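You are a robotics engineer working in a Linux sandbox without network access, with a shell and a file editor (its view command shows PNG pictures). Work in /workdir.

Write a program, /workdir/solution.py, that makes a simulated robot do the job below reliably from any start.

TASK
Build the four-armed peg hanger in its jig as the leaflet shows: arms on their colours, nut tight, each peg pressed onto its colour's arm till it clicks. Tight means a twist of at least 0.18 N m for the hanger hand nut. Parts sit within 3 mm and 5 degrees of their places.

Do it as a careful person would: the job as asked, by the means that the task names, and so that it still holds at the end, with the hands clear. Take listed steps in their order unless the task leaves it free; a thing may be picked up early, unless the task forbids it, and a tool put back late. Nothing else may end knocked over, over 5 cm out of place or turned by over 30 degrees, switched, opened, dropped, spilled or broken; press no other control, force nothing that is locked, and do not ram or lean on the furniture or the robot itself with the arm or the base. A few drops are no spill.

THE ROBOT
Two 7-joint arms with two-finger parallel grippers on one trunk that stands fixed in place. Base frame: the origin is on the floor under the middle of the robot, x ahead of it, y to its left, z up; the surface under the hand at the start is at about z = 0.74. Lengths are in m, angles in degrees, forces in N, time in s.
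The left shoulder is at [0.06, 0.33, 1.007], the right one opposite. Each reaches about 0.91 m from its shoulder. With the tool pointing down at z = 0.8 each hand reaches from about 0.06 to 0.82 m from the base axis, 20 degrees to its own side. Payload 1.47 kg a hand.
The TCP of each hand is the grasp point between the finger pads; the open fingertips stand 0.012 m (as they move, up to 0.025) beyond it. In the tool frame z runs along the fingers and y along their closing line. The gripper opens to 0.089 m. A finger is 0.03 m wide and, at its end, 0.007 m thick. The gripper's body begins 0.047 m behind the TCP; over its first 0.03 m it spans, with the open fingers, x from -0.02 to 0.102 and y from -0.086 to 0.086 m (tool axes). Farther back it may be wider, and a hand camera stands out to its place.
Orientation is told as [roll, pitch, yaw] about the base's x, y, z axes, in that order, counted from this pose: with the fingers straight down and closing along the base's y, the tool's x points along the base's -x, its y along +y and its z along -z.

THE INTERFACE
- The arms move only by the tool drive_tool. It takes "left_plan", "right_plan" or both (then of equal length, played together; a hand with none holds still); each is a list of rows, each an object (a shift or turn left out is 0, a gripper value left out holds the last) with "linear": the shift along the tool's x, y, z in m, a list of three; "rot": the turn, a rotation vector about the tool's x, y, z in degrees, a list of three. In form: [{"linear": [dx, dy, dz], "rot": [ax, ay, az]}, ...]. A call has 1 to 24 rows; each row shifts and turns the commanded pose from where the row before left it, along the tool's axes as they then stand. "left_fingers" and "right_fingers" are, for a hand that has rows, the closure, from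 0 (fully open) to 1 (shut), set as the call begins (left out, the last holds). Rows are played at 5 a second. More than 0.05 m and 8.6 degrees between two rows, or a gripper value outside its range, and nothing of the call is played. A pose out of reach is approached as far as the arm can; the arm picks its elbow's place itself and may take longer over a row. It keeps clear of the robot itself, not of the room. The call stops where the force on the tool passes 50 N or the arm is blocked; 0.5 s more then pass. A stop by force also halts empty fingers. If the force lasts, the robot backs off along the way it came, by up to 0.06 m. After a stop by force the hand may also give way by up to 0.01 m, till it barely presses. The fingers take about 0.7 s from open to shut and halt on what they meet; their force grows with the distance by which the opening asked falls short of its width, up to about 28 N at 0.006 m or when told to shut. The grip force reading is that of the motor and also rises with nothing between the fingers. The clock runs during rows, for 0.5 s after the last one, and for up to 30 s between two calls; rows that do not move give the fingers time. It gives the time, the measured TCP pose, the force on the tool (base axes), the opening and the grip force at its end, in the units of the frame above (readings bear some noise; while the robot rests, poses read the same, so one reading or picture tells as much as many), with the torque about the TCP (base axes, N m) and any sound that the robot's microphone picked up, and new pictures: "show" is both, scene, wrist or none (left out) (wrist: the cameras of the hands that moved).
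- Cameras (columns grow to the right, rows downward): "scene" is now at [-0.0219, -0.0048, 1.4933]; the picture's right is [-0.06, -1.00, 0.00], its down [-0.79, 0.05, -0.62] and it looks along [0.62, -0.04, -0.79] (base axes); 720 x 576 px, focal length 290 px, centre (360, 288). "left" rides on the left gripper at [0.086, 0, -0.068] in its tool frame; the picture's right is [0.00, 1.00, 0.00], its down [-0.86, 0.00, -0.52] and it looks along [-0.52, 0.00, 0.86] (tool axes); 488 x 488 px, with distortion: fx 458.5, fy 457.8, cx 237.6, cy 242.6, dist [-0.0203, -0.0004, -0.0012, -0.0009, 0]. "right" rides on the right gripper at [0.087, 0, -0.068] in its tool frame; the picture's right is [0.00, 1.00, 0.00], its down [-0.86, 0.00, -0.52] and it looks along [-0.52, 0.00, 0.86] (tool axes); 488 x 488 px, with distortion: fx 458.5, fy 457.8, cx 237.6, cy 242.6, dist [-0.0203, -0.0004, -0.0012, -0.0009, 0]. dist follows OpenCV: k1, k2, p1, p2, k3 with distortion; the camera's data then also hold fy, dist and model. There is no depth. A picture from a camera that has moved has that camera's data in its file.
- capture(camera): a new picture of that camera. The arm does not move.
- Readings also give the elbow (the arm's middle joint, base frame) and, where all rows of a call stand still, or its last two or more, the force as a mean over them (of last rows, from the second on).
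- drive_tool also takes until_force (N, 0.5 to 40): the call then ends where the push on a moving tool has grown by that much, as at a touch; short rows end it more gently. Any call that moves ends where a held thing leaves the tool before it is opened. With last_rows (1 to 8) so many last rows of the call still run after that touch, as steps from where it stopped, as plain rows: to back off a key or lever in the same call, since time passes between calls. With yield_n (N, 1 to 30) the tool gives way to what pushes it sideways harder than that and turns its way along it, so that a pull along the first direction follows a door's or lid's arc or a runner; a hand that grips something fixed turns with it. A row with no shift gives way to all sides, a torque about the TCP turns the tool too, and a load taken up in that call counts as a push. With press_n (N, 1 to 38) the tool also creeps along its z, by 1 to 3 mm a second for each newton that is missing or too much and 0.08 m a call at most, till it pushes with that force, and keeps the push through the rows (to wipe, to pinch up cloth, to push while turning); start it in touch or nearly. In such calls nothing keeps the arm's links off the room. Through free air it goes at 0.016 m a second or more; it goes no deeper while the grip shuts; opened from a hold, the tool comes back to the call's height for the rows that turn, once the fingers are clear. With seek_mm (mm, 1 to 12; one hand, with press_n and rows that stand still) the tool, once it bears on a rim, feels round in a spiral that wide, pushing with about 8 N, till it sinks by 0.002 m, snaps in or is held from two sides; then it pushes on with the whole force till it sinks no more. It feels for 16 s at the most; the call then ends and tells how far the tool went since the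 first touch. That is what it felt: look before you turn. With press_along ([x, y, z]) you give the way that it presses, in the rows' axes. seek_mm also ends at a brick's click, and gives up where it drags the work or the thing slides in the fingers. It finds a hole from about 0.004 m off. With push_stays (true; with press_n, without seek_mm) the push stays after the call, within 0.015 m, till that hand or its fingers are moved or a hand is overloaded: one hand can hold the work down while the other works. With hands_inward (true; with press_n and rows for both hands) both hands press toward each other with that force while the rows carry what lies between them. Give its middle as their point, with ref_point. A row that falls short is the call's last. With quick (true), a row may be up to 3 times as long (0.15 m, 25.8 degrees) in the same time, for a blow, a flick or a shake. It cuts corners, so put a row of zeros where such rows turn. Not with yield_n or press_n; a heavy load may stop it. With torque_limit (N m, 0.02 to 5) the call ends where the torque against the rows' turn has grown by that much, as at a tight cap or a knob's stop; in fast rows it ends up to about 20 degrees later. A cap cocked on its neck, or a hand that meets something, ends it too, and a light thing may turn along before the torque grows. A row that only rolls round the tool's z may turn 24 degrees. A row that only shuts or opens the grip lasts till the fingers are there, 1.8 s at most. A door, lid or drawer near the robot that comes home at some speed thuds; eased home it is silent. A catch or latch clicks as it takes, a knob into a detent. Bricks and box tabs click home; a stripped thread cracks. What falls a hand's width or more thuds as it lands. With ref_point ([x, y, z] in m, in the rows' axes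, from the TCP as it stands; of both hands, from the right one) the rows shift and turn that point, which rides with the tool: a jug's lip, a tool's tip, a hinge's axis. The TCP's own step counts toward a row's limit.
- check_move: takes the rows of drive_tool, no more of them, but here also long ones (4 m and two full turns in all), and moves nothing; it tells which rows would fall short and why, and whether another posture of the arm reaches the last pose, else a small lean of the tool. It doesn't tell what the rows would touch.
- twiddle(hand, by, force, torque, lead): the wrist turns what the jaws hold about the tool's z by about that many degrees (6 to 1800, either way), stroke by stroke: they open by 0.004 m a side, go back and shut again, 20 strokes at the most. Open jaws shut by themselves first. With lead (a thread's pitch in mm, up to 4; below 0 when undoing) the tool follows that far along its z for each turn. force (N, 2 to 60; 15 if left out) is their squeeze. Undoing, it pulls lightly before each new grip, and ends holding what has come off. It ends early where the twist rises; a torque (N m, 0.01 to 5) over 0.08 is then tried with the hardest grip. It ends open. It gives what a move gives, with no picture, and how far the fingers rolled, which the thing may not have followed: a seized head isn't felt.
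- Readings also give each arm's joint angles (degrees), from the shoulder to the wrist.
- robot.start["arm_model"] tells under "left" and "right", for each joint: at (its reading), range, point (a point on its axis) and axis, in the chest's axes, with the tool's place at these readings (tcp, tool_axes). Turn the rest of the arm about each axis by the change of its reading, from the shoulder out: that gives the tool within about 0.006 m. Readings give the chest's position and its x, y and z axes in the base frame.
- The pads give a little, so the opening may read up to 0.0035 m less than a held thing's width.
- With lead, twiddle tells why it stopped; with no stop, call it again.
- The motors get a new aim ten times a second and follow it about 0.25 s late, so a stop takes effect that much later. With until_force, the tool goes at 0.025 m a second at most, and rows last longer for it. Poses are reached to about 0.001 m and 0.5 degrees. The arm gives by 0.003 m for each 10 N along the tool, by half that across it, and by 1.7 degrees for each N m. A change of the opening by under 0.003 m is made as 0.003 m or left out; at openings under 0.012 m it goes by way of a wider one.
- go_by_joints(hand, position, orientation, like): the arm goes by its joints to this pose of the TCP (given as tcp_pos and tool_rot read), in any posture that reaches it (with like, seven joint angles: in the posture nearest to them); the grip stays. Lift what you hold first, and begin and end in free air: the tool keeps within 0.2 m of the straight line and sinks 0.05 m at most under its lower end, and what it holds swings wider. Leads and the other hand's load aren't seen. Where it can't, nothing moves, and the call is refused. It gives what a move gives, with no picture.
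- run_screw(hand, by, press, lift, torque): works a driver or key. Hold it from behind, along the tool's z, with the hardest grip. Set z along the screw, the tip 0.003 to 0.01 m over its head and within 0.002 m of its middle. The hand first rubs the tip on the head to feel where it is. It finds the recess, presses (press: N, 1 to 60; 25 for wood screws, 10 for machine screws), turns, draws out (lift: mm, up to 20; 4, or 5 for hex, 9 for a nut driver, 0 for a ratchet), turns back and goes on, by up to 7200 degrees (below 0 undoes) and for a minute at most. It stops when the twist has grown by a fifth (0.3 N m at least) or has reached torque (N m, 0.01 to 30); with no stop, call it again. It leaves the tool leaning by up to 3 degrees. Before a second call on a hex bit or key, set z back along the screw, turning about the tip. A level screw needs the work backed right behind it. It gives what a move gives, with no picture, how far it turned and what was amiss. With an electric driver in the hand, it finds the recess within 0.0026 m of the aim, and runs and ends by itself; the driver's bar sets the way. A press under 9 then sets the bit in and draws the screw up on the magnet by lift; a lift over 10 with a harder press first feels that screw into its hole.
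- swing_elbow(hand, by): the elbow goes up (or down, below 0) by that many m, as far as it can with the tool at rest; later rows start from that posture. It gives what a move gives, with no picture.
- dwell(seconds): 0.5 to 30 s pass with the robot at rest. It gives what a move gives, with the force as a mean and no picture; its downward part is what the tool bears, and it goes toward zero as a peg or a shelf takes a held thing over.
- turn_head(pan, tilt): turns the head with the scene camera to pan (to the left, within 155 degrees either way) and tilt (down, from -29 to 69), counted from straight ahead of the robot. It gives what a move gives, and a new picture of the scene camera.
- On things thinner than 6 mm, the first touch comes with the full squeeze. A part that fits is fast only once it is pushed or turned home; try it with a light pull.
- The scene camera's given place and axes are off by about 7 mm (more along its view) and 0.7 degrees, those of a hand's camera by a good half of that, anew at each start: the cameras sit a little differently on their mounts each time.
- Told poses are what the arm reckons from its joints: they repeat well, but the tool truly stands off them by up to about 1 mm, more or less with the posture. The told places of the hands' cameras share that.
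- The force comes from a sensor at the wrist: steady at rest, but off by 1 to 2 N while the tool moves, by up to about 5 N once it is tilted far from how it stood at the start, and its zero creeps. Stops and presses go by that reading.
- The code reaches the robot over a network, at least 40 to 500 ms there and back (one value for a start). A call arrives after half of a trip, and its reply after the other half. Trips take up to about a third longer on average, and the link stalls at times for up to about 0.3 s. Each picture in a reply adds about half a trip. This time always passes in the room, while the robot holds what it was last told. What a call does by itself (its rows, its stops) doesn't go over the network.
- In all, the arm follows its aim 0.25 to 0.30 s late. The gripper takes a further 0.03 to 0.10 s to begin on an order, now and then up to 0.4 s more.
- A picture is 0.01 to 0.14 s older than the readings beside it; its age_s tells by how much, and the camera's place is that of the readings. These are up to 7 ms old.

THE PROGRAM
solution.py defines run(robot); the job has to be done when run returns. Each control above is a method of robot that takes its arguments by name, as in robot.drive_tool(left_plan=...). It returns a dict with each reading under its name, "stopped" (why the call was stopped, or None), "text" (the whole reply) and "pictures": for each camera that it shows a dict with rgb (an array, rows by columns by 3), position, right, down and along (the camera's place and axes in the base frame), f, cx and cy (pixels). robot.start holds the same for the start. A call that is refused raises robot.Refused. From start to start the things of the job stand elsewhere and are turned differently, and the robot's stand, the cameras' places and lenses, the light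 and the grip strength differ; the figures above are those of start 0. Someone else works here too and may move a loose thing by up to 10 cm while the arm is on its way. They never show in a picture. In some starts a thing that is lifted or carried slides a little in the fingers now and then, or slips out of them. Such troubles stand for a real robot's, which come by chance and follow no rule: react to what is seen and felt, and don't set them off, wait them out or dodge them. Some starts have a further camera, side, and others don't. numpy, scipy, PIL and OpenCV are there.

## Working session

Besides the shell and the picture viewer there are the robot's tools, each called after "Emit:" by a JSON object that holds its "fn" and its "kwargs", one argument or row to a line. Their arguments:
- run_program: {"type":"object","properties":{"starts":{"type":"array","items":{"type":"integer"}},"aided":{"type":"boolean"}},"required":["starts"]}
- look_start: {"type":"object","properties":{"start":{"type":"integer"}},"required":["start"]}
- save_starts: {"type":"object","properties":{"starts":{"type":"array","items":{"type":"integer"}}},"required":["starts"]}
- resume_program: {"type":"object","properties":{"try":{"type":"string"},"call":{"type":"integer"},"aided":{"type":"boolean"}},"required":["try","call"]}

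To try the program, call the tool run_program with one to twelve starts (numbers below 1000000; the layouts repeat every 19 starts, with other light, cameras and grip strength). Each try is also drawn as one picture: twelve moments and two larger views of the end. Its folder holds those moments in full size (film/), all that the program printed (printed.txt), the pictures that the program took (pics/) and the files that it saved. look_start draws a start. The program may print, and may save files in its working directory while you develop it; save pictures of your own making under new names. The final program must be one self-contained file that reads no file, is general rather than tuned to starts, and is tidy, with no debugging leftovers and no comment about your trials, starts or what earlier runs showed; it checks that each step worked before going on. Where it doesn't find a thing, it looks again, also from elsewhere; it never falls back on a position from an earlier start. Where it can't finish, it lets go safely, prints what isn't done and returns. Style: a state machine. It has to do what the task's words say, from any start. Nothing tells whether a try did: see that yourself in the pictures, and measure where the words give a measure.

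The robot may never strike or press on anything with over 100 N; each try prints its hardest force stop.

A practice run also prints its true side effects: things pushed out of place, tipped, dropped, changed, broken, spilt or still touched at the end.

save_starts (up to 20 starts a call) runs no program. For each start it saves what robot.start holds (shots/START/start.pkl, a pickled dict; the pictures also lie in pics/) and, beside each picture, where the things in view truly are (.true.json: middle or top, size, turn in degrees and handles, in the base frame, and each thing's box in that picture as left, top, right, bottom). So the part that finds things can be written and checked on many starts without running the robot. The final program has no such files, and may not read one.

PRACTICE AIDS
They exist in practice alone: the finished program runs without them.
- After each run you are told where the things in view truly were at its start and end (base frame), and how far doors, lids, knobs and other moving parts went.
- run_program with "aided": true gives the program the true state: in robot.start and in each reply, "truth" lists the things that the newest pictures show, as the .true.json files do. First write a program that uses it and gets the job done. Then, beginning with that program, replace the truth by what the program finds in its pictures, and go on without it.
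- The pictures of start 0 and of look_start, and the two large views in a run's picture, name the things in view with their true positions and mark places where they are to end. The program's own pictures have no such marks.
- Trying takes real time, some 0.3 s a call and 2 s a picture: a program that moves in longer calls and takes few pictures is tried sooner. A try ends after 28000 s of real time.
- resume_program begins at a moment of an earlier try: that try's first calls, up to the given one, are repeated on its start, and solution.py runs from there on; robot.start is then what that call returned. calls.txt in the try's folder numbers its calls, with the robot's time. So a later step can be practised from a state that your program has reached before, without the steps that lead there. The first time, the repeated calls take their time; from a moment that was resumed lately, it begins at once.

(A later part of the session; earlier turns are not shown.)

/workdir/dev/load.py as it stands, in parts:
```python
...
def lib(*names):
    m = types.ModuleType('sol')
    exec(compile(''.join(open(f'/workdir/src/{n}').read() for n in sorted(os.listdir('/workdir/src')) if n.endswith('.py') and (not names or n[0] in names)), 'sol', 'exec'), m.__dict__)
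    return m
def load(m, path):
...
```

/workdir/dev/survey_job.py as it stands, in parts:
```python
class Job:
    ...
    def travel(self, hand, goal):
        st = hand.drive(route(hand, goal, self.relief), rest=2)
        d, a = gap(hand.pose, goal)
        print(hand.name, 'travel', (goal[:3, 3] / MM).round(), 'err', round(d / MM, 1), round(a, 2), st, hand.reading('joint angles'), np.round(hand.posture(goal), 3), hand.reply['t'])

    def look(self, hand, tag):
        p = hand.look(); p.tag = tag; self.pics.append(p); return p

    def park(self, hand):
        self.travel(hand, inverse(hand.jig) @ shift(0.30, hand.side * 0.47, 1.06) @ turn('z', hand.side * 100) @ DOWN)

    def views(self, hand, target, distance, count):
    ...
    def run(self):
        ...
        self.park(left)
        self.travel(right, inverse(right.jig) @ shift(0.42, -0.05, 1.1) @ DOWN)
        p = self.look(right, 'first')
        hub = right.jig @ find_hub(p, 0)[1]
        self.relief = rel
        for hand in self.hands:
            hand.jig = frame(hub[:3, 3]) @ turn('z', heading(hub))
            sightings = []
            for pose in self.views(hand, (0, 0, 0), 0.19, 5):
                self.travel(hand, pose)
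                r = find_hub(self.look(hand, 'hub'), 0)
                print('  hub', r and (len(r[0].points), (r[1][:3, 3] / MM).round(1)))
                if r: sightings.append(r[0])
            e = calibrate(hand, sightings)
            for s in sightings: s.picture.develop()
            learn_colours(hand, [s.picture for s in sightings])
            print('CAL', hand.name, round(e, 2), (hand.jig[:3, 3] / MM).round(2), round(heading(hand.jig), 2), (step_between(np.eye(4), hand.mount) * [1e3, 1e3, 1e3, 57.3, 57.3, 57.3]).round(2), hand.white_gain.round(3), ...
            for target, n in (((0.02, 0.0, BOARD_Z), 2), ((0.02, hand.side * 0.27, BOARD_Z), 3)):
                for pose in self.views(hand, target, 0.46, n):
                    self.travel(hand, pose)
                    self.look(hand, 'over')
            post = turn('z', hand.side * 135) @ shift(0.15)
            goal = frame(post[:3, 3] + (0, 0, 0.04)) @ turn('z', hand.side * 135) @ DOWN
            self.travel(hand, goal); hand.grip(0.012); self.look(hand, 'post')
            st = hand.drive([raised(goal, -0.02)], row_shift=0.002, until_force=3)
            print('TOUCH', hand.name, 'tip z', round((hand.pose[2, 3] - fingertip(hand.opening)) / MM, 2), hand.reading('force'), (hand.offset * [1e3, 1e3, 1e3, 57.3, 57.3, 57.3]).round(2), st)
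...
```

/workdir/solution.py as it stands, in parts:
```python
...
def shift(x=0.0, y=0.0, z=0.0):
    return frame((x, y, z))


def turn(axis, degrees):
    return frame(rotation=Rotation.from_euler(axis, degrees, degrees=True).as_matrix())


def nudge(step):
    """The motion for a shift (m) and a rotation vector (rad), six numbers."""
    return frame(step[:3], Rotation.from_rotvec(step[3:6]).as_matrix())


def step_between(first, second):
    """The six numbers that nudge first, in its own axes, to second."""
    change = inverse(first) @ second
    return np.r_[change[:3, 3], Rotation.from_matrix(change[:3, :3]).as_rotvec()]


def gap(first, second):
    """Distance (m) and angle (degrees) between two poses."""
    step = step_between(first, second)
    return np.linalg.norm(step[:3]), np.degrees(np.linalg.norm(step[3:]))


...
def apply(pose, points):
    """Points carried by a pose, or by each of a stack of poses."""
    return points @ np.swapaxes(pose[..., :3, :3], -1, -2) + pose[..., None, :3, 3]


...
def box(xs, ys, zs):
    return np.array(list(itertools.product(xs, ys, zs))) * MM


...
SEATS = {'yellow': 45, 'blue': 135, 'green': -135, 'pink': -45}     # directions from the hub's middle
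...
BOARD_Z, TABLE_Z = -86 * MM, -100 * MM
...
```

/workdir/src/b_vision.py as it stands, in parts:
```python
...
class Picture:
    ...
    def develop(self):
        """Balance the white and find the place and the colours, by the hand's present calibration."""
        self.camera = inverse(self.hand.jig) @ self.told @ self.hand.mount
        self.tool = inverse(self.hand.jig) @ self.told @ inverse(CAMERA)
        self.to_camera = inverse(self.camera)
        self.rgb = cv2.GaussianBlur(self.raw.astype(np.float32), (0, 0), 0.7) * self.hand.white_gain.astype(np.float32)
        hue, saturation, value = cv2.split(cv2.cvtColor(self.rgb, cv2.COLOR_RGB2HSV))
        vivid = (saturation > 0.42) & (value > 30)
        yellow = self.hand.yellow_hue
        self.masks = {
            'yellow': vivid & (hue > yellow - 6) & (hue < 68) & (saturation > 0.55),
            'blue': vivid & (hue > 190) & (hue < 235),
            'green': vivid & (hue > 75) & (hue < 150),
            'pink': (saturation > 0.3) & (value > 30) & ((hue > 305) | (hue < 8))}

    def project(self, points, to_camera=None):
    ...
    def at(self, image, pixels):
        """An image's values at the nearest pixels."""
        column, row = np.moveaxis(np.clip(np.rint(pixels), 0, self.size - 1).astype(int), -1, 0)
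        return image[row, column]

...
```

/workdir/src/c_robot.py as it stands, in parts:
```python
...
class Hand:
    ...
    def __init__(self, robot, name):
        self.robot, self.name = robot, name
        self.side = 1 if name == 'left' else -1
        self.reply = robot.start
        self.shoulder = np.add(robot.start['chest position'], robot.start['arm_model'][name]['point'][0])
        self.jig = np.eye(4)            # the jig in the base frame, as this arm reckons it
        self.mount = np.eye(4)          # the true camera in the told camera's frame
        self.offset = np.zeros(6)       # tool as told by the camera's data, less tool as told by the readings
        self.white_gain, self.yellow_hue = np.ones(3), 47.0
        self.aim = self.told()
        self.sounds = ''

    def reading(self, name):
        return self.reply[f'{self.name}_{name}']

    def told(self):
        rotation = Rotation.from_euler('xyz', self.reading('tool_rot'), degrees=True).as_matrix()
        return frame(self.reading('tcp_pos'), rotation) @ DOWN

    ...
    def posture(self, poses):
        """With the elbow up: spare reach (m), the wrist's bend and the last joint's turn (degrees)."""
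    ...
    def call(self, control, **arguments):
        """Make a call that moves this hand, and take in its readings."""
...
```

View /workdir/pics/m.png

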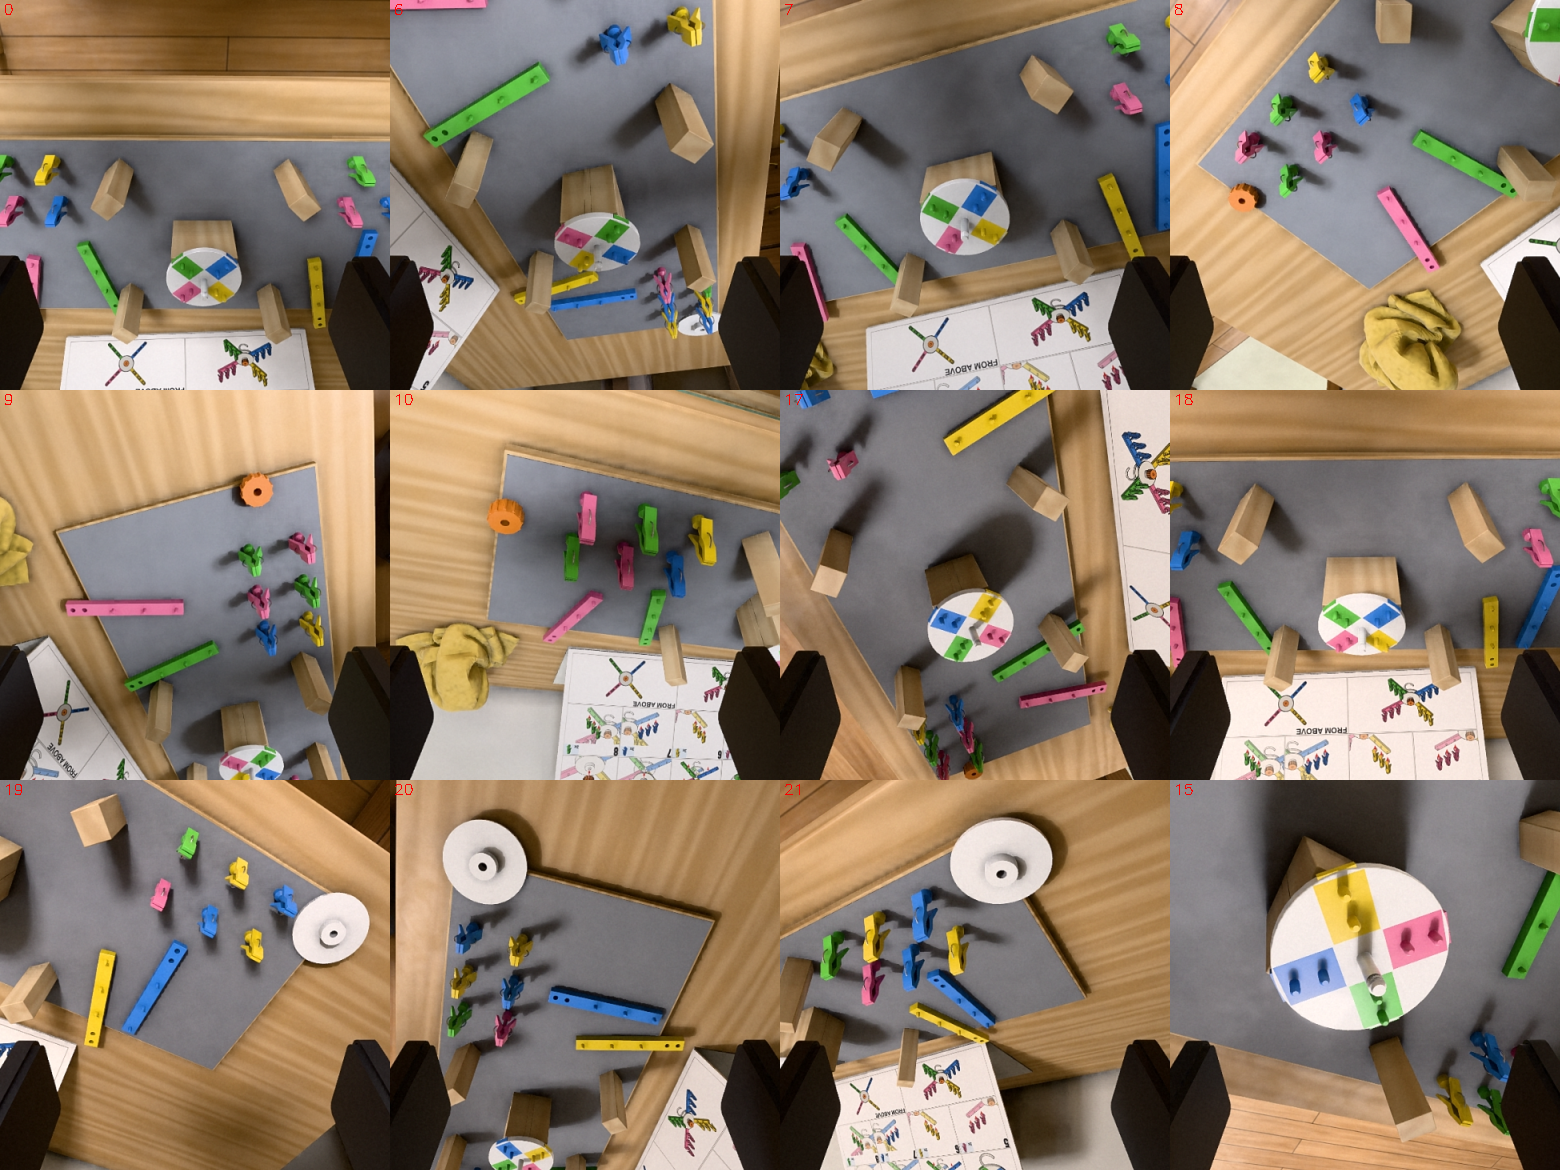

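```bash
cd /workdir && python3 - <<'E'
import sys; sys.path.insert(0,'/workdir/dev')
from load import *
m=lib(); hands,pics,d=load(m,'/workdir/runs/006_start18/survey.pkl')
p=pics[15]; hsv=cv2.cvtColor(p.rgb,cv2.COLOR_RGB2HSV)
for c,a in m.SEATS.items():
    px=p.project(m.apply(m.turn('z',a),m.box((17,30),(-9,9),[0])))
    print(c,p.at(hsv,px).round(2).tolist())
print('mat',hsv[100,400],hsv[400,50],hsv[30,200])
E
python3 - <<'E'
import re
s=open('/workdir/src/c_robot.py').read()
s=s.replace("""            self.aim = self.told()
        if stopped and 'left""","""            self.aim = self.told()
        elif self.unloaded:
            self.aim = self.aim @ nudge(0.35 * step_between(self.aim, self.told()))
        if stopped and 'left""")
s=s.replace("""        self.sounds = ''
""","""        self.sounds = ''
        self.unloaded = True
""")
open('/workdir/src/c_robot.py','w').write(s)
s=open('/workdir/src/b_vision.py').read()
s=s.replace("'blue': vivid & (hue > 190)","'blue': (saturation > 0.3) & (value > 30) & (hue > 190)")
open('/workdir/src/b_vision.py','w').write(s)
s=open('/workdir/dev/survey_job.py').read()
s=s.replace("""np.round(hand.posture(goal), 3), hand.reply['t'])
""","""np.round(hand.posture(goal), 3), hand.reply['t'])
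        if abs(hand.reading('joint angles')[2]) > 60:
            e0 = hand.reading('elbow'); t0 = hand.reply['t']
            hand.call('swing_elbow', hand=hand.name, by=0.2)
            print('   SWING', e0, hand.reading('elbow'), hand.reading('joint angles'), round(hand.reply['t'] - t0, 1), np.round(gap(hand.pose, goal), 4), hand.reply['stopped'], hand.reply['text'][:200].replace('\\n', '|'))
""")
s=s.replace("shift(0.30, hand.side * 0.47, 1.06) @ turn('z', hand.side * 100)","shift(0.38, hand.side * 0.58, 1.06) @ turn('z', hand.side * 130)")
s=s.replace("(((0.02, 0.0, BOARD_Z), 2), ((0.02, hand.side * 0.27, BOARD_Z), 3))","(((0.1, hand.side * 0.05, BOARD_Z), 2), ((0.1, hand.side * 0.27, BOARD_Z), 2), ((-0.1, hand.side * 0.33, BOARD_Z), 2))")
s=s.replace("self.views(hand, (0, 0, 0), 0.19, 5)","self.views(hand, (0, 0, 0), 0.19, 4)")
open('/workdir/dev/survey_job.py','w').write(s)
E
cat src/*.py dev/survey_job.py > solution.py
```

```text
yellow [[49.349998474121094, 0.7900000214576721, 182.9600067138672], [47.68000030517578, 0.5199999809265137, 245.11000061035156], [49.470001220703125, 0.7200000286102295, 230.13999938964844], [48.16999816894531, 0.5799999833106995, 243.0800018310547]]
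blue [[219.47999572753906, 0.44999998807907104, 233.2100067138672], [222.3300018310547, 0.3499999940395355, 237.77000427246094], [220.9600067138672, 0.38999998569488525, 239.91000366210938], [223.08999633789062, 0.28999999165534973, 243.9199981689453]]
green [[117.2699966430664, 0.27000001072883606, 230.6999969482422], [113.26000213623047, 0.4000000059604645, 216.5], [119.97000122070312, 0.25, 236.32000732421875], [112.26000213623047, 0.38999998569488525, 218.6300048828125]]
pink [[339.8999938964844, 0.4000000059604645, 240.58999633789062], [339.32000732421875, 0.41999998688697815, 240.49000549316406], [339.7099914550781, 0.4099999964237213, 239.32000732421875], [339.2699890136719, 0.4300000071525574, 242.1199951171875]]
mat [2.2620137e+02 5.8535151e-02 1.3315869e+02] [23.975382    0.29436088 37.477985  ] [24.592148    0.23607247 45.490665  ]
```

Emit:
{"fn": "run_program", "kwargs": {
  "starts": [3,7,10,12,14,16]
}}

```text
start 3: the program ran to its end; ended at 137 s after 63 calls; force stops 0; side effects: none; picture: runs/007_start3/film.png
truly, at the start (base frame, m): pink hanger arm middle [0.571, -0.265, 0.762], turned 0.0 degrees; yellow hanger arm middle [0.571, 0.15, 0.762], turned 0.0 degrees; blue hanger arm middle [0.671, 0.027, 0.759], turned -102.0 degrees; green hanger arm middle [0.5, -0.147, 0.762], turned -167.0 degrees; hanger clamp plate middle [0.635, 0.348, 0.761], turned 30.0 degrees; hanger hand nut middle [0.351, -0.402, 0.756], turned 27.0 degrees; pink hanger peg middle [0.449, -0.273, 0.782], turned 0.0 degrees; pink hanger peg middle [0.449, 0.155, 0.782], turned 0.0 degrees; pink hanger peg middle [0.391, -0.331, 0.782], turned 0.0 degrees; yellow hanger peg middle [0.391, 0.213, 0.782], turned 0.0 degrees; yellow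 hanger peg middle [0.391, -0.215, 0.782], turned 0.0 degrees; yellow hanger peg middle [0.449, 0.271, 0.782], turned 0.0 degrees; blue hanger peg middle [0.449, 0.213, 0.782], turned 0.0 degrees; blue hanger peg middle [0.391, 0.271, 0.782], turned 0.0 degrees; blue hanger peg middle [0.449, -0.215, 0.782], turned 0.0 degrees; green hanger peg middle [0.391, -0.273, 0.782], turned 0.0 degrees
truly, at the end (base frame, m): pink hanger arm middle [0.571, -0.265, 0.762], turned 0.0 degrees; yellow hanger arm middle [0.571, 0.15, 0.762], turned 0.0 degrees; blue hanger arm middle [0.671, 0.027, 0.759], turned -102.0 degrees; green hanger arm middle [0.5, -0.147, 0.762], turned -167.0 degrees; hanger clamp plate middle [0.635, 0.348, 0.761], turned 30.0 degrees; hanger hand nut middle [0.351, -0.402, 0.756], turned 27.0 degrees; pink hanger peg middle [0.449, -0.273, 0.782], turned 0.0 degrees; pink hanger peg middle [0.449, 0.155, 0.782], turned 0.0 degrees; pink hanger peg middle [0.391, -0.331, 0.782], turned 0.0 degrees; yellow hanger peg middle [0.391, 0.213, 0.782], turned 0.0 degrees; yellow hanger peg middle [0.391, -0.215, 0.782], turned 0.0 degrees; yellow hanger peg middle [0.449, 0.271, 0.782], turned 0.0 degrees; blue hanger peg middle [0.449, 0.213, 0.782], turned 0.0 degrees; blue hanger peg middle [0.391, 0.271, 0.782], turned 0.0 degrees; blue hanger peg middle [0.449, -0.215, 0.782], turned 0.0 degrees; green hanger peg middle [0.391, -0.273, 0.782], turned 0.0 degrees
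0.2, -0.1, 130.1]|left_force: [0.2, 0.1, -0.2]|left_wrist_torque: [-0.01, 0.01, 0.0]|left_grip_width: 0.0888|left_grip_force: 0.0|left_j
TOUCH right tip z 2.2 [0.2, -0.4, 0.3] [ 0.76 -0.38 -0.91  0.   -0.    0.11] stopped in row 9 (right hand): the force on the tool changed by as much as was asked; the commanded pose now lies on the row's line, as far along as the tool got
right travel [-134. -549.  224.] err 1.2 0.13 None [54.1, -52.0, -59.8, 112.7, -43.5, 97.2, -49.2] [  0.203  77.78  -88.019] 73.4
left travel [-11.  -3.  95.] err 1.2 0.22 None [38.3, 21.1, 1.2, 96.1, -0.6, 62.8, -125.0] [  0.126  63.066 125.595] 77.7
  hub (151, array([ 2.5, -0.2, -7.7]))
left travel [-13. -47.  82.] err 0.4 0.26 None [58.6, 40.8, -12.8, 68.4, -11.9, 85.2, -54.7] [5.1000e-02 8.6017e+01 5.0649e+01] 81.1
  hub None
left travel [ 8. -8. 95.] err 0.7 0.37 None [54.8, 26.1, -20.2, 90.0, 9.8, 65.5, -12.7] [ 0.109 64.801  6.405] 84.6
  hub (155, array([-6.5,  0.8, -7.4]))
left travel [ 3. 11. 95.] err 0.6 0.15 None [69.4, 26.6, -39.3, 94.1, 18.1, 65.7, 100.7] [   0.124   63.272 -112.399] 89.4
  hub (149, array([-3.1, -7.3, -7.3]))
CAL left 0.21 [510.41 -30.24 827.1 ] -0.23 [-0.49 -4.07 -2.92 -0.01 -0.06 -0.03] [1.024 0.991 0.986] 51.1
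left travel [139. 191. 239.] err 0.5 0.18 None [38.1, 35.8, -39.9, 56.9, 22.1, 93.7, 80.1] [ 3.0000e-02  9.0944e+01 -9.0832e+01] 92.5
left travel [-42.  13. 239.] err 0.5 0.21 None [46.9, 11.5, -7.7, 86.3, 1.5, 82.1, -126.4] [9.60000e-02 8.21760e+01 1.24906e+02] 101.2
left travel [-27. 198. 239.] err 0.3 0.26 None [36.8, -5.3, -14.7, 105.8, -1.7, 79.3, -127.7] [  0.162  78.909 129.264] 104.0
left travel [139. 411. 239.] err 1.1 0.38 None [20.5, 29.4, -39.0, 66.2, 18.3, 90.2, 59.8] [ 4.8000e-02  8.7631e+01 -6.9917e+01] 112.3
left travel [ 26. 256. 239.] err 0.6 0.38 None [33.5, 2.2, -21.9, 97.8, 0.8, 80.3, -19.0] [ 0.135 79.773 17.899] 116.7
left travel [-227.  258.  239.] err 0.4 0.29 None [56.2, -49.8, -19.4, 137.1, -14.7, 90.8, -107.3] [  0.151  88.028 125.841] 121.5
left travel [-106.  106.   40.] err 0.5 0.28 None [42.4, 0.2, -5.9, 133.9, 0.0, 46.2, -8.9] [ 0.168 45.369  8.865] 125.8
TOUCH left tip z 9.64 [-0.2, 0.4, 0.0] [-1.91  1.16 -2.24 -0.06  0.06  0.08] stopped in row 6 (left hand): the force on the tool changed by as much as was asked; the commanded pose now lies on the row's line, as far along as the tool got
left travel [-133.  610.  233.] err 3.0 0.21 None [20.8, -24.0, -48.3, 116.0, -17.7, 80.8, -72.1] [ 0.203 77.782 87.996] 136.8

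start 7: the program ran to its end; ended at 120 s after 62 calls; force stops 0; side effects: none; picture: runs/007_start7/film.png
truly, at the start (base frame, m): pink hanger arm middle [0.485, -0.304, 0.762], turned 65.0 degrees; yellow hanger arm middle [0.471, 0.15, 0.762], turned 0.0 degrees; blue hanger arm middle [0.555, 0.22, 0.762], turned -5.0 degrees; green hanger arm middle [0.591, -0.084, 0.747], turned -90.0 degrees; hanger clamp plate middle [0.446, 0.311, 0.761], turned 149.0 degrees; hanger hand nut middle [0.382, -0.403, 0.762], turned 97.0 degrees; pink hanger peg middle [0.349, -0.273, 0.782], turned 0.0 degrees; pink hanger peg middle [0.349, 0.155, 0.782], turned 0.0 degrees; pink hanger peg middle [0.291, -0.331, 0.782], turned 0.0 degrees; yellow hanger peg middle [0.291, 0.213, 0.782], turned 0.0 degrees; yellow hanger peg middle [0.291, -0.215, 0.782], turned 0.0 degrees; yellow hanger peg middle [0.349, 0.271, 0.782], turned 0.0 degrees; blue hanger peg middle [0.349, 0.213, 0.782], turned 0.0 degrees; blue hanger peg middle [0.291, 0.271, 0.782], turned 0.0 degrees; blue hanger peg middle [0.349, -0.215, 0.782], turned 0.0 degrees; green hanger peg middle [0.291, -0.273, 0.782], turned 0.0 degrees
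truly, at the end (base frame, m): pink hanger arm middle [0.485, -0.304, 0.762], turned 65.0 degrees; yellow hanger arm middle [0.471, 0.15, 0.762], turned 0.0 degrees; blue hanger arm middle [0.555, 0.22, 0.762], turned -5.0 degrees; green hanger arm middle [0.591, -0.084, 0.747], turned -90.0 degrees; hanger clamp plate middle [0.446, 0.311, 0.761], turned 149.0 degrees; hanger hand nut middle [0.382, -0.403, 0.762], turned 97.0 degrees; pink hanger peg middle [0.349, -0.273, 0.782], turned 0.0 degrees; pink hanger peg middle [0.349, 0.155, 0.782], turned 0.0 degrees; pink hanger peg middle [0.291, -0.331, 0.782], turned 0.0 degrees; yellow hanger peg middle [0.291, 0.213, 0.782], turned 0.0 degrees; yellow hanger peg middle [0.291, -0.215, 0.782], turned 0.0 degrees; yellow hanger peg middle [0.349, 0.271, 0.782], turned 0.0 degrees; blue hanger peg middle [0.349, 0.213, 0.782], turned 0.0 degrees; blue hanger peg middle [0.291, 0.271, 0.782], turned 0.0 degrees; blue hanger peg middle [0.349, -0.215, 0.782], turned 0.0 degrees; green hanger peg middle [0.291, -0.273, 0.782], turned 0.0 degrees
 lies on the row's line, as far along as the tool got
right travel [ -33. -549.  222.] err 0.7 0.34 None [55.5, -53.8, -59.6, 112.6, -44.9, 98.7, -48.5] [  0.203  77.746 -87.981] 63.9
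left travel [-11.  -3.  95.] err 2.7 0.32 None [83.2, 9.0, -37.8, 114.2, 6.7, 58.9, -122.6] [  0.192  58.534 117.779] 67.9
  hub (149, array([-4.5,  3.3,  6.6]))
left travel [ 8. -8. 95.] err 1.6 0.03 None [95.6, 17.5, -54.5, 109.4, 16.1, 61.3, -10.3] [ 0.177 59.458 -1.03 ] 72.4
  hub (155, array([ 0.5, -1.1,  6.4]))
left travel [47. 13. 82.] err 1.0 0.22 None [71.4, 36.7, -51.7, 87.5, 41.7, 91.3, 28.4] [  0.106  80.946 -43.127] 75.2
  hub None
left travel [ 3. 11. 95.] err 0.7 0.26 None [115.4, 33.3, -82.6, 111.8, 35.9, 68.1, 94.1] [   0.193   58.515 -119.909] 78.1
   SWING [0.036, 0.1569, 1.2478] [0.083, 0.22, 1.2831] [102.7, 15.5, -62.5, 113.5, 15.8, 60.3, 108.1] 1.3 [0.0007 0.2601] None t: 79.4|left_tcp_pos: [0.4148, -0.0206, 0.9305]|left_tool_rot: [-0.1, 0.1, -105.0]|left_force: [0.0, 0.6, 0.0]|left_wrist_torque: [-0.06, -0.03, 0.02]|left_grip_width: 0.0888|left_grip_force: 0.0|left
  hub (151, array([1.8, 5. , 6.5]))
CAL left 0.18 [410.8  -29.59 842.9 ] 0.17 [-1.3   2.73  1.68 -0.06 -0.13  0.01] [0.943 0.993 1.073] 51.2
left travel [179. 183. 240.] err 1.1 0.23 None [61.0, 25.9, -58.7, 76.1, 21.8, 89.5, 65.2] [ 6.9000e-02  8.6687e+01 -7.8553e+01] 82.1
left travel [-55.  52. 240.] err 0.9 0.42 None [92.0, -13.5, -40.1, 108.7, -9.0, 82.0, -125.5] [  0.172  81.287 133.75 ] 90.0
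left travel [-35. 195. 240.] err 0.5 0.1 None [77.6, -31.8, -36.9, 120.4, -18.4, 86.3, -103.4] [  0.222  82.647 122.187] 92.0
left travel [235. 345. 240.] err 0.6 0.25 None [35.6, 33.1, -55.3, 65.3, 26.5, 93.9, 17.2] [ 4.6000e-02  8.9680e+01 -3.1487e+01] 97.7
left travel [  8. 219. 240.] err 1.3 0.2 None [73.2, -25.5, -40.6, 115.9, -16.5, 84.3, -7.5] [ 0.202 81.758 23.391] 100.9
left travel [-250.  292.  240.] err 0.5 0.24 None [96.0, -79.6, -16.5, 141.3, -18.0, 116.6, -80.3] [1.26000e-01 1.07278e+02 1.30558e+02] 105.2
left travel [-106.  106.   40.] err 1.0 0.17 None [74.1, -17.1, -27.8, 147.6, -10.7, 48.3, 9.7] [ 0.103 47.665 -1.224] 109.4
TOUCH left tip z -3.74 [-0.5, 0.1, 0.9] [-0.17  0.68  0.06 -0.1   0.02 -0.1 ] stopped in row 10 (left hand): the force on the tool changed by as much as was asked; the commanded pose now lies on the row's line, as far along as the tool got
left travel [-29. 610. 217.] err 2.1 0.24 None [50.6, -48.5, -59.9, 113.7, -40.7, 94.2, -51.7] [ 0.203 77.746 87.981] 120.1

start 10: the program ran to its end; ended at 125 s after 64 calls; force stops 0; side effects: none; picture: runs/007_start10/film.png
truly, at the start (base frame, m): pink hanger arm middle [0.671, -0.265, 0.762], turned 0.0 degrees; yellow hanger arm middle [0.793, 0.006, 0.747], turned 93.0 degrees; blue hanger arm middle [0.671, 0.205, 0.762], turned 0.0 degrees; green hanger arm middle [0.625, -0.163, 0.762], turned 57.0 degrees; hanger clamp plate middle [0.745, 0.299, 0.761], turned -62.0 degrees; hanger hand nut middle [0.737, -0.37, 0.762], turned 82.0 degrees; pink hanger peg middle [0.549, -0.273, 0.782], turned 0.0 degrees; pink hanger peg middle [0.549, 0.155, 0.782], turned 0.0 degrees; pink hanger peg middle [0.491, -0.331, 0.782], turned 0.0 degrees; yellow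 hanger peg middle [0.491, 0.213, 0.782], turned 0.0 degrees; yellow hanger peg middle [0.491, -0.215, 0.782], turned 0.0 degrees; yellow hanger peg middle [0.549, 0.271, 0.782], turned 0.0 degrees; blue hanger peg middle [0.549, 0.213, 0.782], turned 0.0 degrees; blue hanger peg middle [0.491, 0.271, 0.782], turned 0.0 degrees; blue hanger peg middle [0.549, -0.215, 0.782], turned 0.0 degrees; green hanger peg middle [0.491, -0.273, 0.782], turned 0.0 degrees
truly, at the end (base frame, m): pink hanger arm middle [0.671, -0.265, 0.762], turned 0.0 degrees; yellow hanger arm middle [0.793, 0.006, 0.747], turned 93.0 degrees; blue hanger arm middle [0.671, 0.205, 0.762], turned 0.0 degrees; green hanger arm middle [0.625, -0.163, 0.762], turned 57.0 degrees; hanger clamp plate middle [0.745, 0.299, 0.761], turned -62.0 degrees; hanger hand nut middle [0.737, -0.37, 0.762], turned 82.0 degrees; pink hanger peg middle [0.549, -0.273, 0.782], turned 0.0 degrees; pink hanger peg middle [0.549, 0.155, 0.782], turned 0.0 degrees; pink hanger peg middle [0.491, -0.331, 0.782], turned 0.0 degrees; yellow hanger peg middle [0.491, 0.213, 0.782], turned 0.0 degrees; yellow hanger peg middle [0.491, -0.215, 0.782], turned 0.0 degrees; yellow hanger peg middle [0.549, 0.271, 0.782], turned 0.0 degrees; blue hanger peg middle [0.549, 0.213, 0.782], turned 0.0 degrees; blue hanger peg middle [0.491, 0.271, 0.782], turned 0.0 degrees; blue hanger peg middle [0.549, -0.215, 0.782], turned 0.0 degrees; green hanger peg middle [0.491, -0.273, 0.782], turned 0.0 degrees
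.24 None [42.2, -37.8, -59.2, 114.0, -31.9, 88.2, -59.4] [  0.203  77.748 -88.007] 65.1
left travel [-11.  -3.  95.] err 2.2 0.16 None [43.0, 38.9, -13.8, 68.7, 9.1, 73.3, -135.5] [5.00000e-02 7.30860e+01 1.30814e+02] 69.1
  hub (150, array([-0.3, -0.1, -9.3]))
left travel [  6. -10.  95.] err 1.2 0.27 None [48.9, 47.4, -28.9, 57.8, 21.4, 79.5, -35.6] [3.3000e-02 7.6599e+01 2.6135e+01] 72.9
  hub (155, array([ 5.5, -0.6, -9.6]))
left travel [ 8.  8. 95.] err 0.6 0.28 None [58.3, 49.2, -47.6, 63.2, 34.7, 80.8, 61.4] [ 4.0000e-02  7.4938e+01 -7.7430e+01] 76.7
  hub (136, array([ 4.4,  6. , -9.1]))
left travel [-16.  27.  90.] err 0.8 0.21 None [76.7, 42.4, -63.2, 89.9, 49.4, 65.7, 123.8] [ 1.17000e-01  5.13460e+01 -1.46226e+02] 79.8
   SWING [0.1549, 0.132, 1.208] [0.183, 0.1983, 1.2432] [55.6, 28.4, -30.7, 92.2, 24.7, 55.0, 136.5] 1.4 [0.0011 0.2105] None t: 81.2|left_tcp_pos: [0.5906, -0.0077, 0.9283]|left_tool_rot: [-0.1, -11.7, -59.8]|left_force: [0.2, 0.0, -0.3]|left_wrist_torque: [-0.02, 0.03, 0.0]|left_grip_width: 0.0887|left_grip_force: 0.1|left
  hub (153, array([ 0.8,  2.3, -9.5]))
CAL left 0.36 [612.54 -28.95 840.47] 0.07 [ 1.29  9.47 -9.36 -0.22  0.03  0.13] [0.963 1.009 1.031] 50.4
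left travel [ 42. 260. 187.] err 1.4 0.34 None [30.3, 24.8, -33.2, 79.3, 25.5, 77.4, 100.2] [ 8.00000e-02  7.39150e+01 -1.07513e+02] 83.6
left travel [-50.   8. 226.] err 0.6 0.26 None [29.6, 32.0, 9.3, 56.6, -4.8, 91.7, -127.2] [3.1000e-02 9.0648e+01 1.2998e+02] 92.0
left travel [-34. 191. 226.] err 1.0 0.09 None [14.6, 13.9, 3.9, 83.0, -1.0, 83.2, -131.3] [8.90000e-02 8.27170e+01 1.31917e+02] 94.1
left travel [ 58. 420. 226.] err 0.5 0.21 None [12.9, 35.5, -33.9, 55.5, 18.8, 93.8, 90.7] [ 3.1000e-02  9.0747e+01 -9.9324e+01] 102.3
left travel [ 36. 253. 226.] err 0.6 0.29 None [18.4, 27.5, -12.0, 63.9, 5.4, 89.4, -22.3] [4.4000e-02 8.8201e+01 1.9745e+01] 106.9
left travel [-234.  251.  226.] err 0.3 0.29 None [30.5, -28.8, -8.9, 127.0, -4.2, 81.8, -126.6] [  0.202  80.975 131.057] 111.0
left travel [-106.  106.   40.] err 0.6 0.38 None [27.4, 13.8, 2.1, 114.4, -0.8, 51.6, -15.0] [ 0.196 51.633 15.371] 114.8
TOUCH left tip z -3.13 [-0.2, 0.3, 0.6] [ 2.8  -1.72 -1.95 -0.01 -0.03 -0.06] stopped in row 10 (left hand): the force on the tool changed by as much as was asked; the commanded pose now lies on the row's line, as far along as the tool got
left travel [-232.  609.  220.] err 1.5 0.21 None [1.0, -17.9, -33.7, 116.3, -10.1, 79.2, -79.5] [ 0.203 77.748 88.007] 125.4

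start 12: the program ran to its end; ended at 124 s after 63 calls; force stops 0; side effects: none; picture: runs/007_start12/film.png
truly, at the start (base frame, m): pink hanger arm middle [0.548, -0.281, 0.762], turned 177.0 degrees; yellow hanger arm middle [0.586, 0.155, 0.747], turned 95.0 degrees; blue hanger arm middle [0.493, 0.154, 0.762], turned -122.0 degrees; green hanger arm middle [0.281, 0.008, 0.762], turned -147.0 degrees; hanger clamp plate middle [0.515, 0.352, 0.761], turned 103.0 degrees; hanger hand nut middle [0.438, -0.385, 0.762], turned -101.0 degrees; pink hanger peg middle [0.349, -0.273, 0.782], turned 0.0 degrees; pink hanger peg middle [0.349, 0.155, 0.782], turned 0.0 degrees; pink hanger peg middle [0.291, -0.331, 0.782], turned 0.0 degrees; yellow hanger peg middle [0.291, 0.213, 0.782], turned 0.0 degrees; yellow hanger peg middle [0.291, -0.215, 0.782], turned 0.0 degrees; yellow hanger peg middle [0.349, 0.271, 0.782], turned 0.0 degrees; blue hanger peg middle [0.349, 0.213, 0.782], turned 0.0 degrees; blue hanger peg middle [0.291, 0.271, 0.782], turned 0.0 degrees; blue hanger peg middle [0.349, -0.215, 0.782], turned 0.0 degrees; green hanger peg middle [0.291, -0.273, 0.782], turned 0.0 degrees
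truly, at the end (base frame, m): pink hanger arm middle [0.548, -0.281, 0.762], turned 177.0 degrees; yellow hanger arm middle [0.586, 0.155, 0.747], turned 95.0 degrees; blue hanger arm middle [0.493, 0.154, 0.762], turned -122.0 degrees; green hanger arm middle [0.281, 0.008, 0.762], turned -147.0 degrees; hanger clamp plate middle [0.515, 0.352, 0.761], turned 103.0 degrees; hanger hand nut middle [0.438, -0.385, 0.762], turned -101.0 degrees; pink hanger peg middle [0.349, -0.273, 0.782], turned 0.0 degrees; pink hanger peg middle [0.349, 0.155, 0.782], turned 0.0 degrees; pink hanger peg middle [0.291, -0.331, 0.782], turned 0.0 degrees; yellow hanger peg middle [0.291, 0.213, 0.782], turned 0.0 degrees; yellow hanger peg middle [0.291, -0.215, 0.782], turned 0.0 degrees; yellow hanger peg middle [0.349, 0.271, 0.782], turned 0.0 degrees; blue hanger peg middle [0.349, 0.213, 0.782], turned 0.0 degrees; blue hanger peg middle [0.291, 0.271, 0.782], turned 0.0 degrees; blue hanger peg middle [0.349, -0.215, 0.782], turned 0.0 degrees; green hanger peg middle [0.291, -0.273, 0.782], turned 0.0 degrees
[ 8. -8. 95.] err 1.5 0.19 None [100.8, 19.6, -61.3, 109.7, 19.6, 61.9, -12.9] [ 0.178 59.335 -1.135] 73.9
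   SWING [0.0822, 0.201, 1.275] [0.093, 0.2141, 1.2788] [94.5, 16.5, -53.5, 109.9, 15.3, 60.9, -9.9] 1.1 [0.0014 0.193 ] None t: 75.0|left_tcp_pos: [0.4202, -0.0376, 0.9317]|left_tool_rot: [0.1, 0.1, 135.5]|left_force: [-0.2, 0.3, 0.1]|left_wrist_torque: [-0.05, -0.04, 0.01]|left_grip_width: 0.0888|left_grip_force: 0.0|left_
  hub (155, array([-4.5,  1.5,  6.2]))
left travel [47. 13. 82.] err 0.3 0.26 None [69.6, 35.9, -49.6, 87.6, 40.5, 90.8, 29.0] [  0.107  80.728 -43.12 ] 78.0
  hub (123, array([-3.9, -1.2,  7.3]))
left travel [ 3. 11. 95.] err 0.6 0.36 None [114.6, 29.3, -80.4, 112.7, 32.4, 65.6, 96.8] [   0.194   58.404 -120.015] 81.0
   SWING [0.044, 0.1708, 1.2581] [0.079, 0.2171, 1.282] [105.5, 16.5, -66.1, 114.0, 17.8, 60.2, 107.1] 1.2 [0.0008 0.3085] None t: 82.2|left_tcp_pos: [0.4159, -0.0179, 0.9298]|left_tool_rot: [0.0, -0.4, -104.2]|left_force: [0.1, 0.5, 0.1]|left_wrist_torque: [-0.08, 0.01, 0.01]|left_grip_width: 0.0888|left_grip_force: 0.0|left_
  hub (149, array([-3.2, -3.9,  6. ]))
CAL left 0.19 [410.59 -29.49 839.36] -0.13 [ 0.08 -4.28  0.91 -0.01 -0.03 -0.05] [0.964 0.998 1.041] 50.5
left travel [205. 155. 243.] err 1.8 0.42 None [51.1, 34.5, -52.3, 61.3, 26.5, 95.4, 51.8] [ 4.0000e-02  9.0599e+01 -6.5149e+01] 85.0
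left travel [-43.  12. 243.] err 1.4 0.3 None [71.5, -3.0, -22.1, 101.1, -1.2, 81.7, -115.8] [  0.145  81.624 116.634] 92.3
left travel [-28. 196. 243.] err 1.2 0.38 None [62.2, -25.9, -27.5, 119.6, -11.5, 84.0, -112.1] [  0.218  82.372 123.286] 94.6
left travel [228. 344. 243.] err 1.4 0.32 None [31.2, 28.1, -44.3, 67.5, 19.1, 91.5, 21.0] [ 5.1000e-02  8.8915e+01 -3.1462e+01] 100.4
left travel [  5. 225. 243.] err 0.9 0.11 None [56.6, -22.0, -28.9, 116.6, -10.4, 83.2, -14.4] [ 0.206 81.809 24.439] 103.8
left travel [-243.  292.  243.] err 0.9 0.15 None [83.0, -76.4, -15.4, 141.9, -16.4, 112.9, -92.6] [1.26000e-01 1.06216e+02 1.33317e+02] 108.1
left travel [-106.  106.   40.] err 0.9 0.2 None [57.5, -15.6, -11.7, 148.4, -4.2, 46.7, 3.8] [ 0.101 46.966 -0.838] 112.5
TOUCH left tip z 0.1 [0.0, 0.3, 0.1] [-0.72  0.49  0.46  0.09 -0.03  0.03] stopped in row 11 (left hand): the force on the tool changed by as much as was asked; the commanded pose now lies on the row's line, as far along as the tool got
left travel [-32. 609. 221.] err 1.1 0.23 None [38.7, -34.9, -58.1, 114.8, -29.1, 86.1, -61.7] [ 0.203 77.747 87.999] 123.5

start 14: the program ran to its end; ended at 138 s after 64 calls; force stops 0; side effects: none; picture: runs/007_start14/film.png
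truly, at the start (base frame, m): pink hanger arm middle [0.692, -0.326, 0.762], turned -178.0 degrees; yellow hanger arm middle [0.621, 0.1, 0.762], turned 0.0 degrees; blue hanger arm middle [0.621, 0.155, 0.762], turned 0.0 degrees; green hanger arm middle [0.621, -0.26, 0.762], turned 0.0 degrees; hanger clamp plate middle [0.635, 0.313, 0.758], turned 168.0 degrees; hanger hand nut middle [0.521, -0.473, 0.755], turned 67.0 degrees; pink hanger peg middle [0.499, -0.323, 0.782], turned 0.0 degrees; pink hanger peg middle [0.499, 0.105, 0.782], turned 0.0 degrees; pink hanger peg middle [0.441, -0.381, 0.782], turned 0.0 degrees; yellow hanger peg middle [0.441, 0.163, 0.782], turned 0.0 degrees; yellow hanger peg middle [0.441, -0.265, 0.782], turned 0.0 degrees; yellow hanger peg middle [0.499, 0.221, 0.782], turned 0.0 degrees; blue hanger peg middle [0.499, 0.163, 0.782], turned 0.0 degrees; blue hanger peg middle [0.441, 0.221, 0.782], turned 0.0 degrees; blue hanger peg middle [0.499, -0.265, 0.782], turned 0.0 degrees; green hanger peg middle [0.441, -0.323, 0.782], turned 0.0 degrees
truly, at the end (base frame, m): pink hanger arm middle [0.692, -0.326, 0.762], turned -178.0 degrees; yellow hanger arm middle [0.621, 0.1, 0.762], turned 0.0 degrees; blue hanger arm middle [0.621, 0.155, 0.762], turned 0.0 degrees; green hanger arm middle [0.621, -0.26, 0.762], turned 0.0 degrees; hanger clamp plate middle [0.635, 0.313, 0.758], turned 168.0 degrees; hanger hand nut middle [0.521, -0.473, 0.755], turned 67.0 degrees; pink hanger peg middle [0.499, -0.323, 0.782], turned 0.0 degrees; pink hanger peg middle [0.499, 0.105, 0.782], turned 0.0 degrees; pink hanger peg middle [0.441, -0.381, 0.782], turned 0.0 degrees; yellow hanger peg middle [0.441, 0.163, 0.782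], turned 0.0 degrees; yellow hanger peg middle [0.441, -0.265, 0.782], turned 0.0 degrees; yellow hanger peg middle [0.499, 0.221, 0.782], turned 0.0 degrees; blue hanger peg middle [0.499, 0.163, 0.782], turned 0.0 degrees; blue hanger peg middle [0.441, 0.221, 0.782], turned 0.0 degrees; blue hanger peg middle [0.499, -0.265, 0.782], turned 0.0 degrees; green hanger peg middle [0.441, -0.323, 0.782], turned 0.0 degrees
 0.21 None [38.3, -34.5, -58.1, 114.5, -28.6, 86.1, -62.6] [  0.203  77.782 -87.996] 72.3
left travel [-11.  -3.  95.] err 2.5 0.29 None [50.3, 35.8, -14.4, 75.1, 9.1, 70.0, -130.3] [6.50000e-02 6.98930e+01 1.25277e+02] 76.7
  hub (151, array([ 2.5, -4.1, 15.7]))
left travel [ -8. -30.  90.] err 1.5 0.28 None [59.1, 50.7, -26.9, 53.5, 9.6, 84.2, -66.8] [2.2000e-02 8.4646e+01 5.8346e+01] 79.9
  hub (144, array([ 5.6, -4.3, 14.9]))
left travel [ 8. -8. 95.] err 0.8 0.21 None [60.3, 44.8, -34.7, 66.2, 24.4, 76.0, -17.7] [4.7000e-02 7.2887e+01 6.0140e+00] 83.2
  hub (155, array([ 7.3, -0.6, 15.8]))
left travel [ 3. 11. 95.] err 0.5 0.18 None [71.9, 48.4, -55.3, 72.0, 38.9, 78.5, 93.4] [ 6.30000e-02  7.02180e+01 -1.12924e+02] 87.8
  hub (150, array([ 1.5,  1.7, 15.8]))
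CAL left 0.14 [561.2  -79.59 839.68] 0.29 [ 3.25 -0.95  5.03 -0.09 -0.15 -0.07] [0.981 1.002 1.015] 51.0
left travel [ 41. 261. 205.] err 0.3 0.33 None [68.3, 26.7, -72.9, 90.4, 37.8, 80.2, 96.8] [ 1.13000e-01  7.16420e+01 -1.13303e+02] 90.9
   SWING [0.1609, 0.213, 1.2622] [0.1601, 0.25, 1.2759] [58.7, 18.6, -56.7, 91.2, 27.7, 75.6, 103.1] 1.3 [0.0003 0.2242] None t: 92.2|left_tcp_pos: [0.6011, 0.1815, 1.0441]|left_tool_rot: [0.2, -12.0, -74.5]|left_force: [0.1, -0.1, 0.1]|left_wrist_torque: [0.0, 0.01, 0.0]|left_grip_width: 0.0888|left_grip_force: 0.1|left_joi
left travel [-48.   8. 244.] err 1.4 0.42 None [48.1, 30.5, -11.1, 56.5, 5.7, 93.7, -126.2] [2.8000e-02 9.3167e+01 1.2318e+02] 101.3
left travel [-32. 191. 244.] err 1.2 0.18 None [43.0, 7.9, -19.7, 88.7, 2.7, 83.8, -126.6] [1.02000e-01 8.39270e+01 1.24722e+02] 104.0
left travel [ 98. 424. 244.] err 0.5 0.23 None [28.4, 35.2, -51.9, 60.2, 27.3, 95.8, 75.3] [ 3.5000e-02  9.1721e+01 -8.8888e+01] 112.3
left travel [ 34. 255. 244.] err 0.5 0.29 None [43.2, 18.9, -34.7, 77.0, 10.7, 87.2, -20.4] [7.0000e-02 8.6737e+01 1.3585e+01] 117.1
left travel [-232.  251.  244.] err 0.4 0.15 None [62.5, -35.9, -22.2, 127.0, -12.8, 86.9, -104.9] [  0.201  85.163 118.984] 121.8
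left travel [-106.  106.   40.] err 0.2 0.24 None [52.9, 11.5, -16.0, 118.5, 4.4, 50.4, -10.2] [ 0.21  50.605  7.099] 126.0
TOUCH left tip z 0.67 [0.1, 0.2, 0.3] [ 0.66  0.85  0.65 -0.03 -0.01 -0.1 ] stopped in row 10 (left hand): the force on the tool changed by as much as was asked; the commanded pose now lies on the row's line, as far along as the tool got
left travel [-178.  660.  220.] err 1.2 0.45 None [29.1, -28.7, -53.3, 116.0, -23.0, 82.5, -67.0] [ 0.203 77.78  88.019] 138.0

start 16: the program ran to its end; ended at 126 s after 66 calls; force stops 0; side effects: none; picture: runs/007_start16/film.png
truly, at the start (base frame, m): pink hanger arm middle [0.655, -0.314, 0.762], turned 2.0 degrees; yellow hanger arm middle [0.621, 0.1, 0.762], turned 0.0 degrees; blue hanger arm middle [0.621, 0.155, 0.762], turned 0.0 degrees; green hanger arm middle [0.397, -0.068, 0.759], turned -62.0 degrees; hanger clamp plate middle [0.473, 0.295, 0.761], turned 10.0 degrees; hanger hand nut middle [0.555, -0.391, 0.762], turned 28.0 degrees; pink hanger peg middle [0.499, -0.323, 0.782], turned 0.0 degrees; pink hanger peg middle [0.499, 0.105, 0.782], turned 0.0 degrees; pink hanger peg middle [0.441, -0.381, 0.782], turned 0.0 degrees; yellow hanger peg middle [0.441, 0.163, 0.782], turned 0.0 degrees; yellow hanger peg middle [0.441, -0.265, 0.782], turned 0.0 degrees; yellow hanger peg middle [0.499, 0.221, 0.782], turned 0.0 degrees; blue hanger peg middle [0.499, 0.163, 0.782], turned 0.0 degrees; blue hanger peg middle [0.441, 0.221, 0.782], turned 0.0 degrees; blue hanger peg middle [0.499, -0.265, 0.782], turned 0.0 degrees; green hanger peg middle [0.441, -0.323, 0.782], turned 0.0 degrees
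truly, at the end (base frame, m): pink hanger arm middle [0.655, -0.314, 0.762], turned 2.0 degrees; yellow hanger arm middle [0.621, 0.1, 0.762], turned 0.0 degrees; blue hanger arm middle [0.621, 0.155, 0.762], turned 0.0 degrees; green hanger arm middle [0.397, -0.068, 0.759], turned -62.0 degrees; hanger clamp plate middle [0.473, 0.295, 0.761], turned 10.0 degrees; hanger hand nut middle [0.555, -0.391, 0.762], turned 28.0 degrees; pink hanger peg middle [0.499, -0.323, 0.782], turned 0.0 degrees; pink hanger peg middle [0.499, 0.105, 0.782], turned 0.0 degrees; pink hanger peg middle [0.441, -0.381, 0.782], turned 0.0 degrees; yellow hanger peg middle [0.441, 0.163, 0.782], turned 0.0 degrees; yellow hanger peg middle [0.441, -0.265, 0.782], turned 0.0 degrees; yellow hanger peg middle [0.499, 0.221, 0.782], turned 0.0 degrees; blue hanger peg middle [0.499, 0.163, 0.782], turned 0.0 degrees; blue hanger peg middle [0.441, 0.221, 0.782], turned 0.0 degrees; blue hanger peg middle [0.499, -0.265, 0.782], turned 0.0 degrees; green hanger peg middle [0.441, -0.323, 0.782], turned 0.0 degrees
ft_wrist_torque: [-0.03, 0.0, 0.0]|left_grip_width: 0.0888|left_grip_force: 0.0|left_jo
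left travel [-11.  -3.  95.] err 0.2 0.16 None [58.1, 40.3, -27.9, 69.2, 18.4, 74.8, -134.1] [5.30000e-02 7.28950e+01 1.24612e+02] 70.7
  hub (149, array([-2.7,  8.4,  7.5]))
left travel [  3. -11.  95.] err 0.4 0.12 None [63.2, 48.4, -42.3, 61.2, 30.7, 80.3, -48.6] [3.8000e-02 7.5846e+01 3.4869e+01] 74.0
  hub (149, array([-3.6,  5.3,  7.9]))
left travel [11.  3. 95.] err 0.9 0.16 None [67.7, 53.0, -56.1, 61.4, 41.7, 83.8, 35.5] [ 4.0000e-02  7.5310e+01 -5.3724e+01] 77.3
  hub (122, array([-0.3,  5. ,  7.8]))
left travel [-8. 30. 90.] err 0.7 0.31 None [84.2, 47.7, -70.6, 88.5, 57.4, 72.2, 110.5] [ 1.14000e-01  5.35750e+01 -1.35585e+02] 80.8
   SWING [0.1319, 0.1079, 1.191] [0.1768, 0.1941, 1.2447] [56.9, 27.7, -26.2, 91.4, 24.0, 56.3, 127.0] 1.5 [0.0009 0.1934] None t: 82.3|left_tcp_pos: [0.5545, -0.0568, 0.9306]|left_tool_rot: [0.0, -12.1, -75.1]|left_force: [-0.2, 0.0, 0.2]|left_wrist_torque: [0.0, -0.02, 0.0]|left_grip_width: 0.0888|left_grip_force: 0.0|left_j
  hub (148, array([-0.2,  9.6,  7.3]))
CAL left 0.19 [560.72 -79.4  839.29] 0.04 [-1.68 -3.48  7.36  0.02 -0.13 -0.07] [0.974 0.986 1.043] 50.7
left travel [ 46. 261. 209.] err 0.5 0.26 None [40.1, 15.0, -34.1, 89.3, 19.9, 74.4, 107.9] [ 1.0600e-01  7.2658e+01 -1.1307e+02] 84.9
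left travel [-47.  13. 248.] err 1.0 0.33 None [38.1, 29.2, 5.2, 57.6, -2.8, 93.4, -122.4] [2.90000e-02 9.32530e+01 1.23815e+02] 93.2
left travel [-33. 196. 248.] err 0.5 0.52 None [24.9, 7.5, -0.5, 88.1, 0.2, 84.5, -125.9] [1.02000e-01 8.43350e+01 1.25474e+02] 95.3
left travel [ 63. 417. 248.] err 0.6 0.24 None [23.6, 21.2, -32.7, 73.0, 11.2, 89.0, 97.4] [ 6.10000e-02  8.81010e+01 -1.04225e+02] 103.4
left travel [ 30. 252. 248.] err 0.2 0.13 None [24.4, 16.3, -9.8, 76.8, 2.7, 87.0, -15.2] [7.0000e-02 8.7133e+01 1.3415e+01] 107.9
left travel [-233.  256.  248.] err 1.3 0.19 None [42.7, -33.1, -9.1, 126.8, -5.0, 86.1, -114.6] [  0.201  85.858 120.185] 112.0
left travel [-106.  106.   40.] err 0.5 0.22 None [35.0, 11.1, 2.8, 118.4, -0.9, 50.3, -6.6] [ 0.211 50.504  7.405] 115.7
TOUCH left tip z -0.29 [-0.1, 0.0, 0.7] [-0.46  0.4   0.01 -0.02  0.08 -0.11] stopped in row 10 (left hand): the force on the tool changed by as much as was asked; the commanded pose now lies on the row's line, as far along as the tool got
left travel [-180.  660.  221.] err 1.6 0.26 None [8.7, -19.3, -39.7, 116.4, -12.3, 79.0, -76.7] [ 0.203 77.747 87.99 ] 126.2
```

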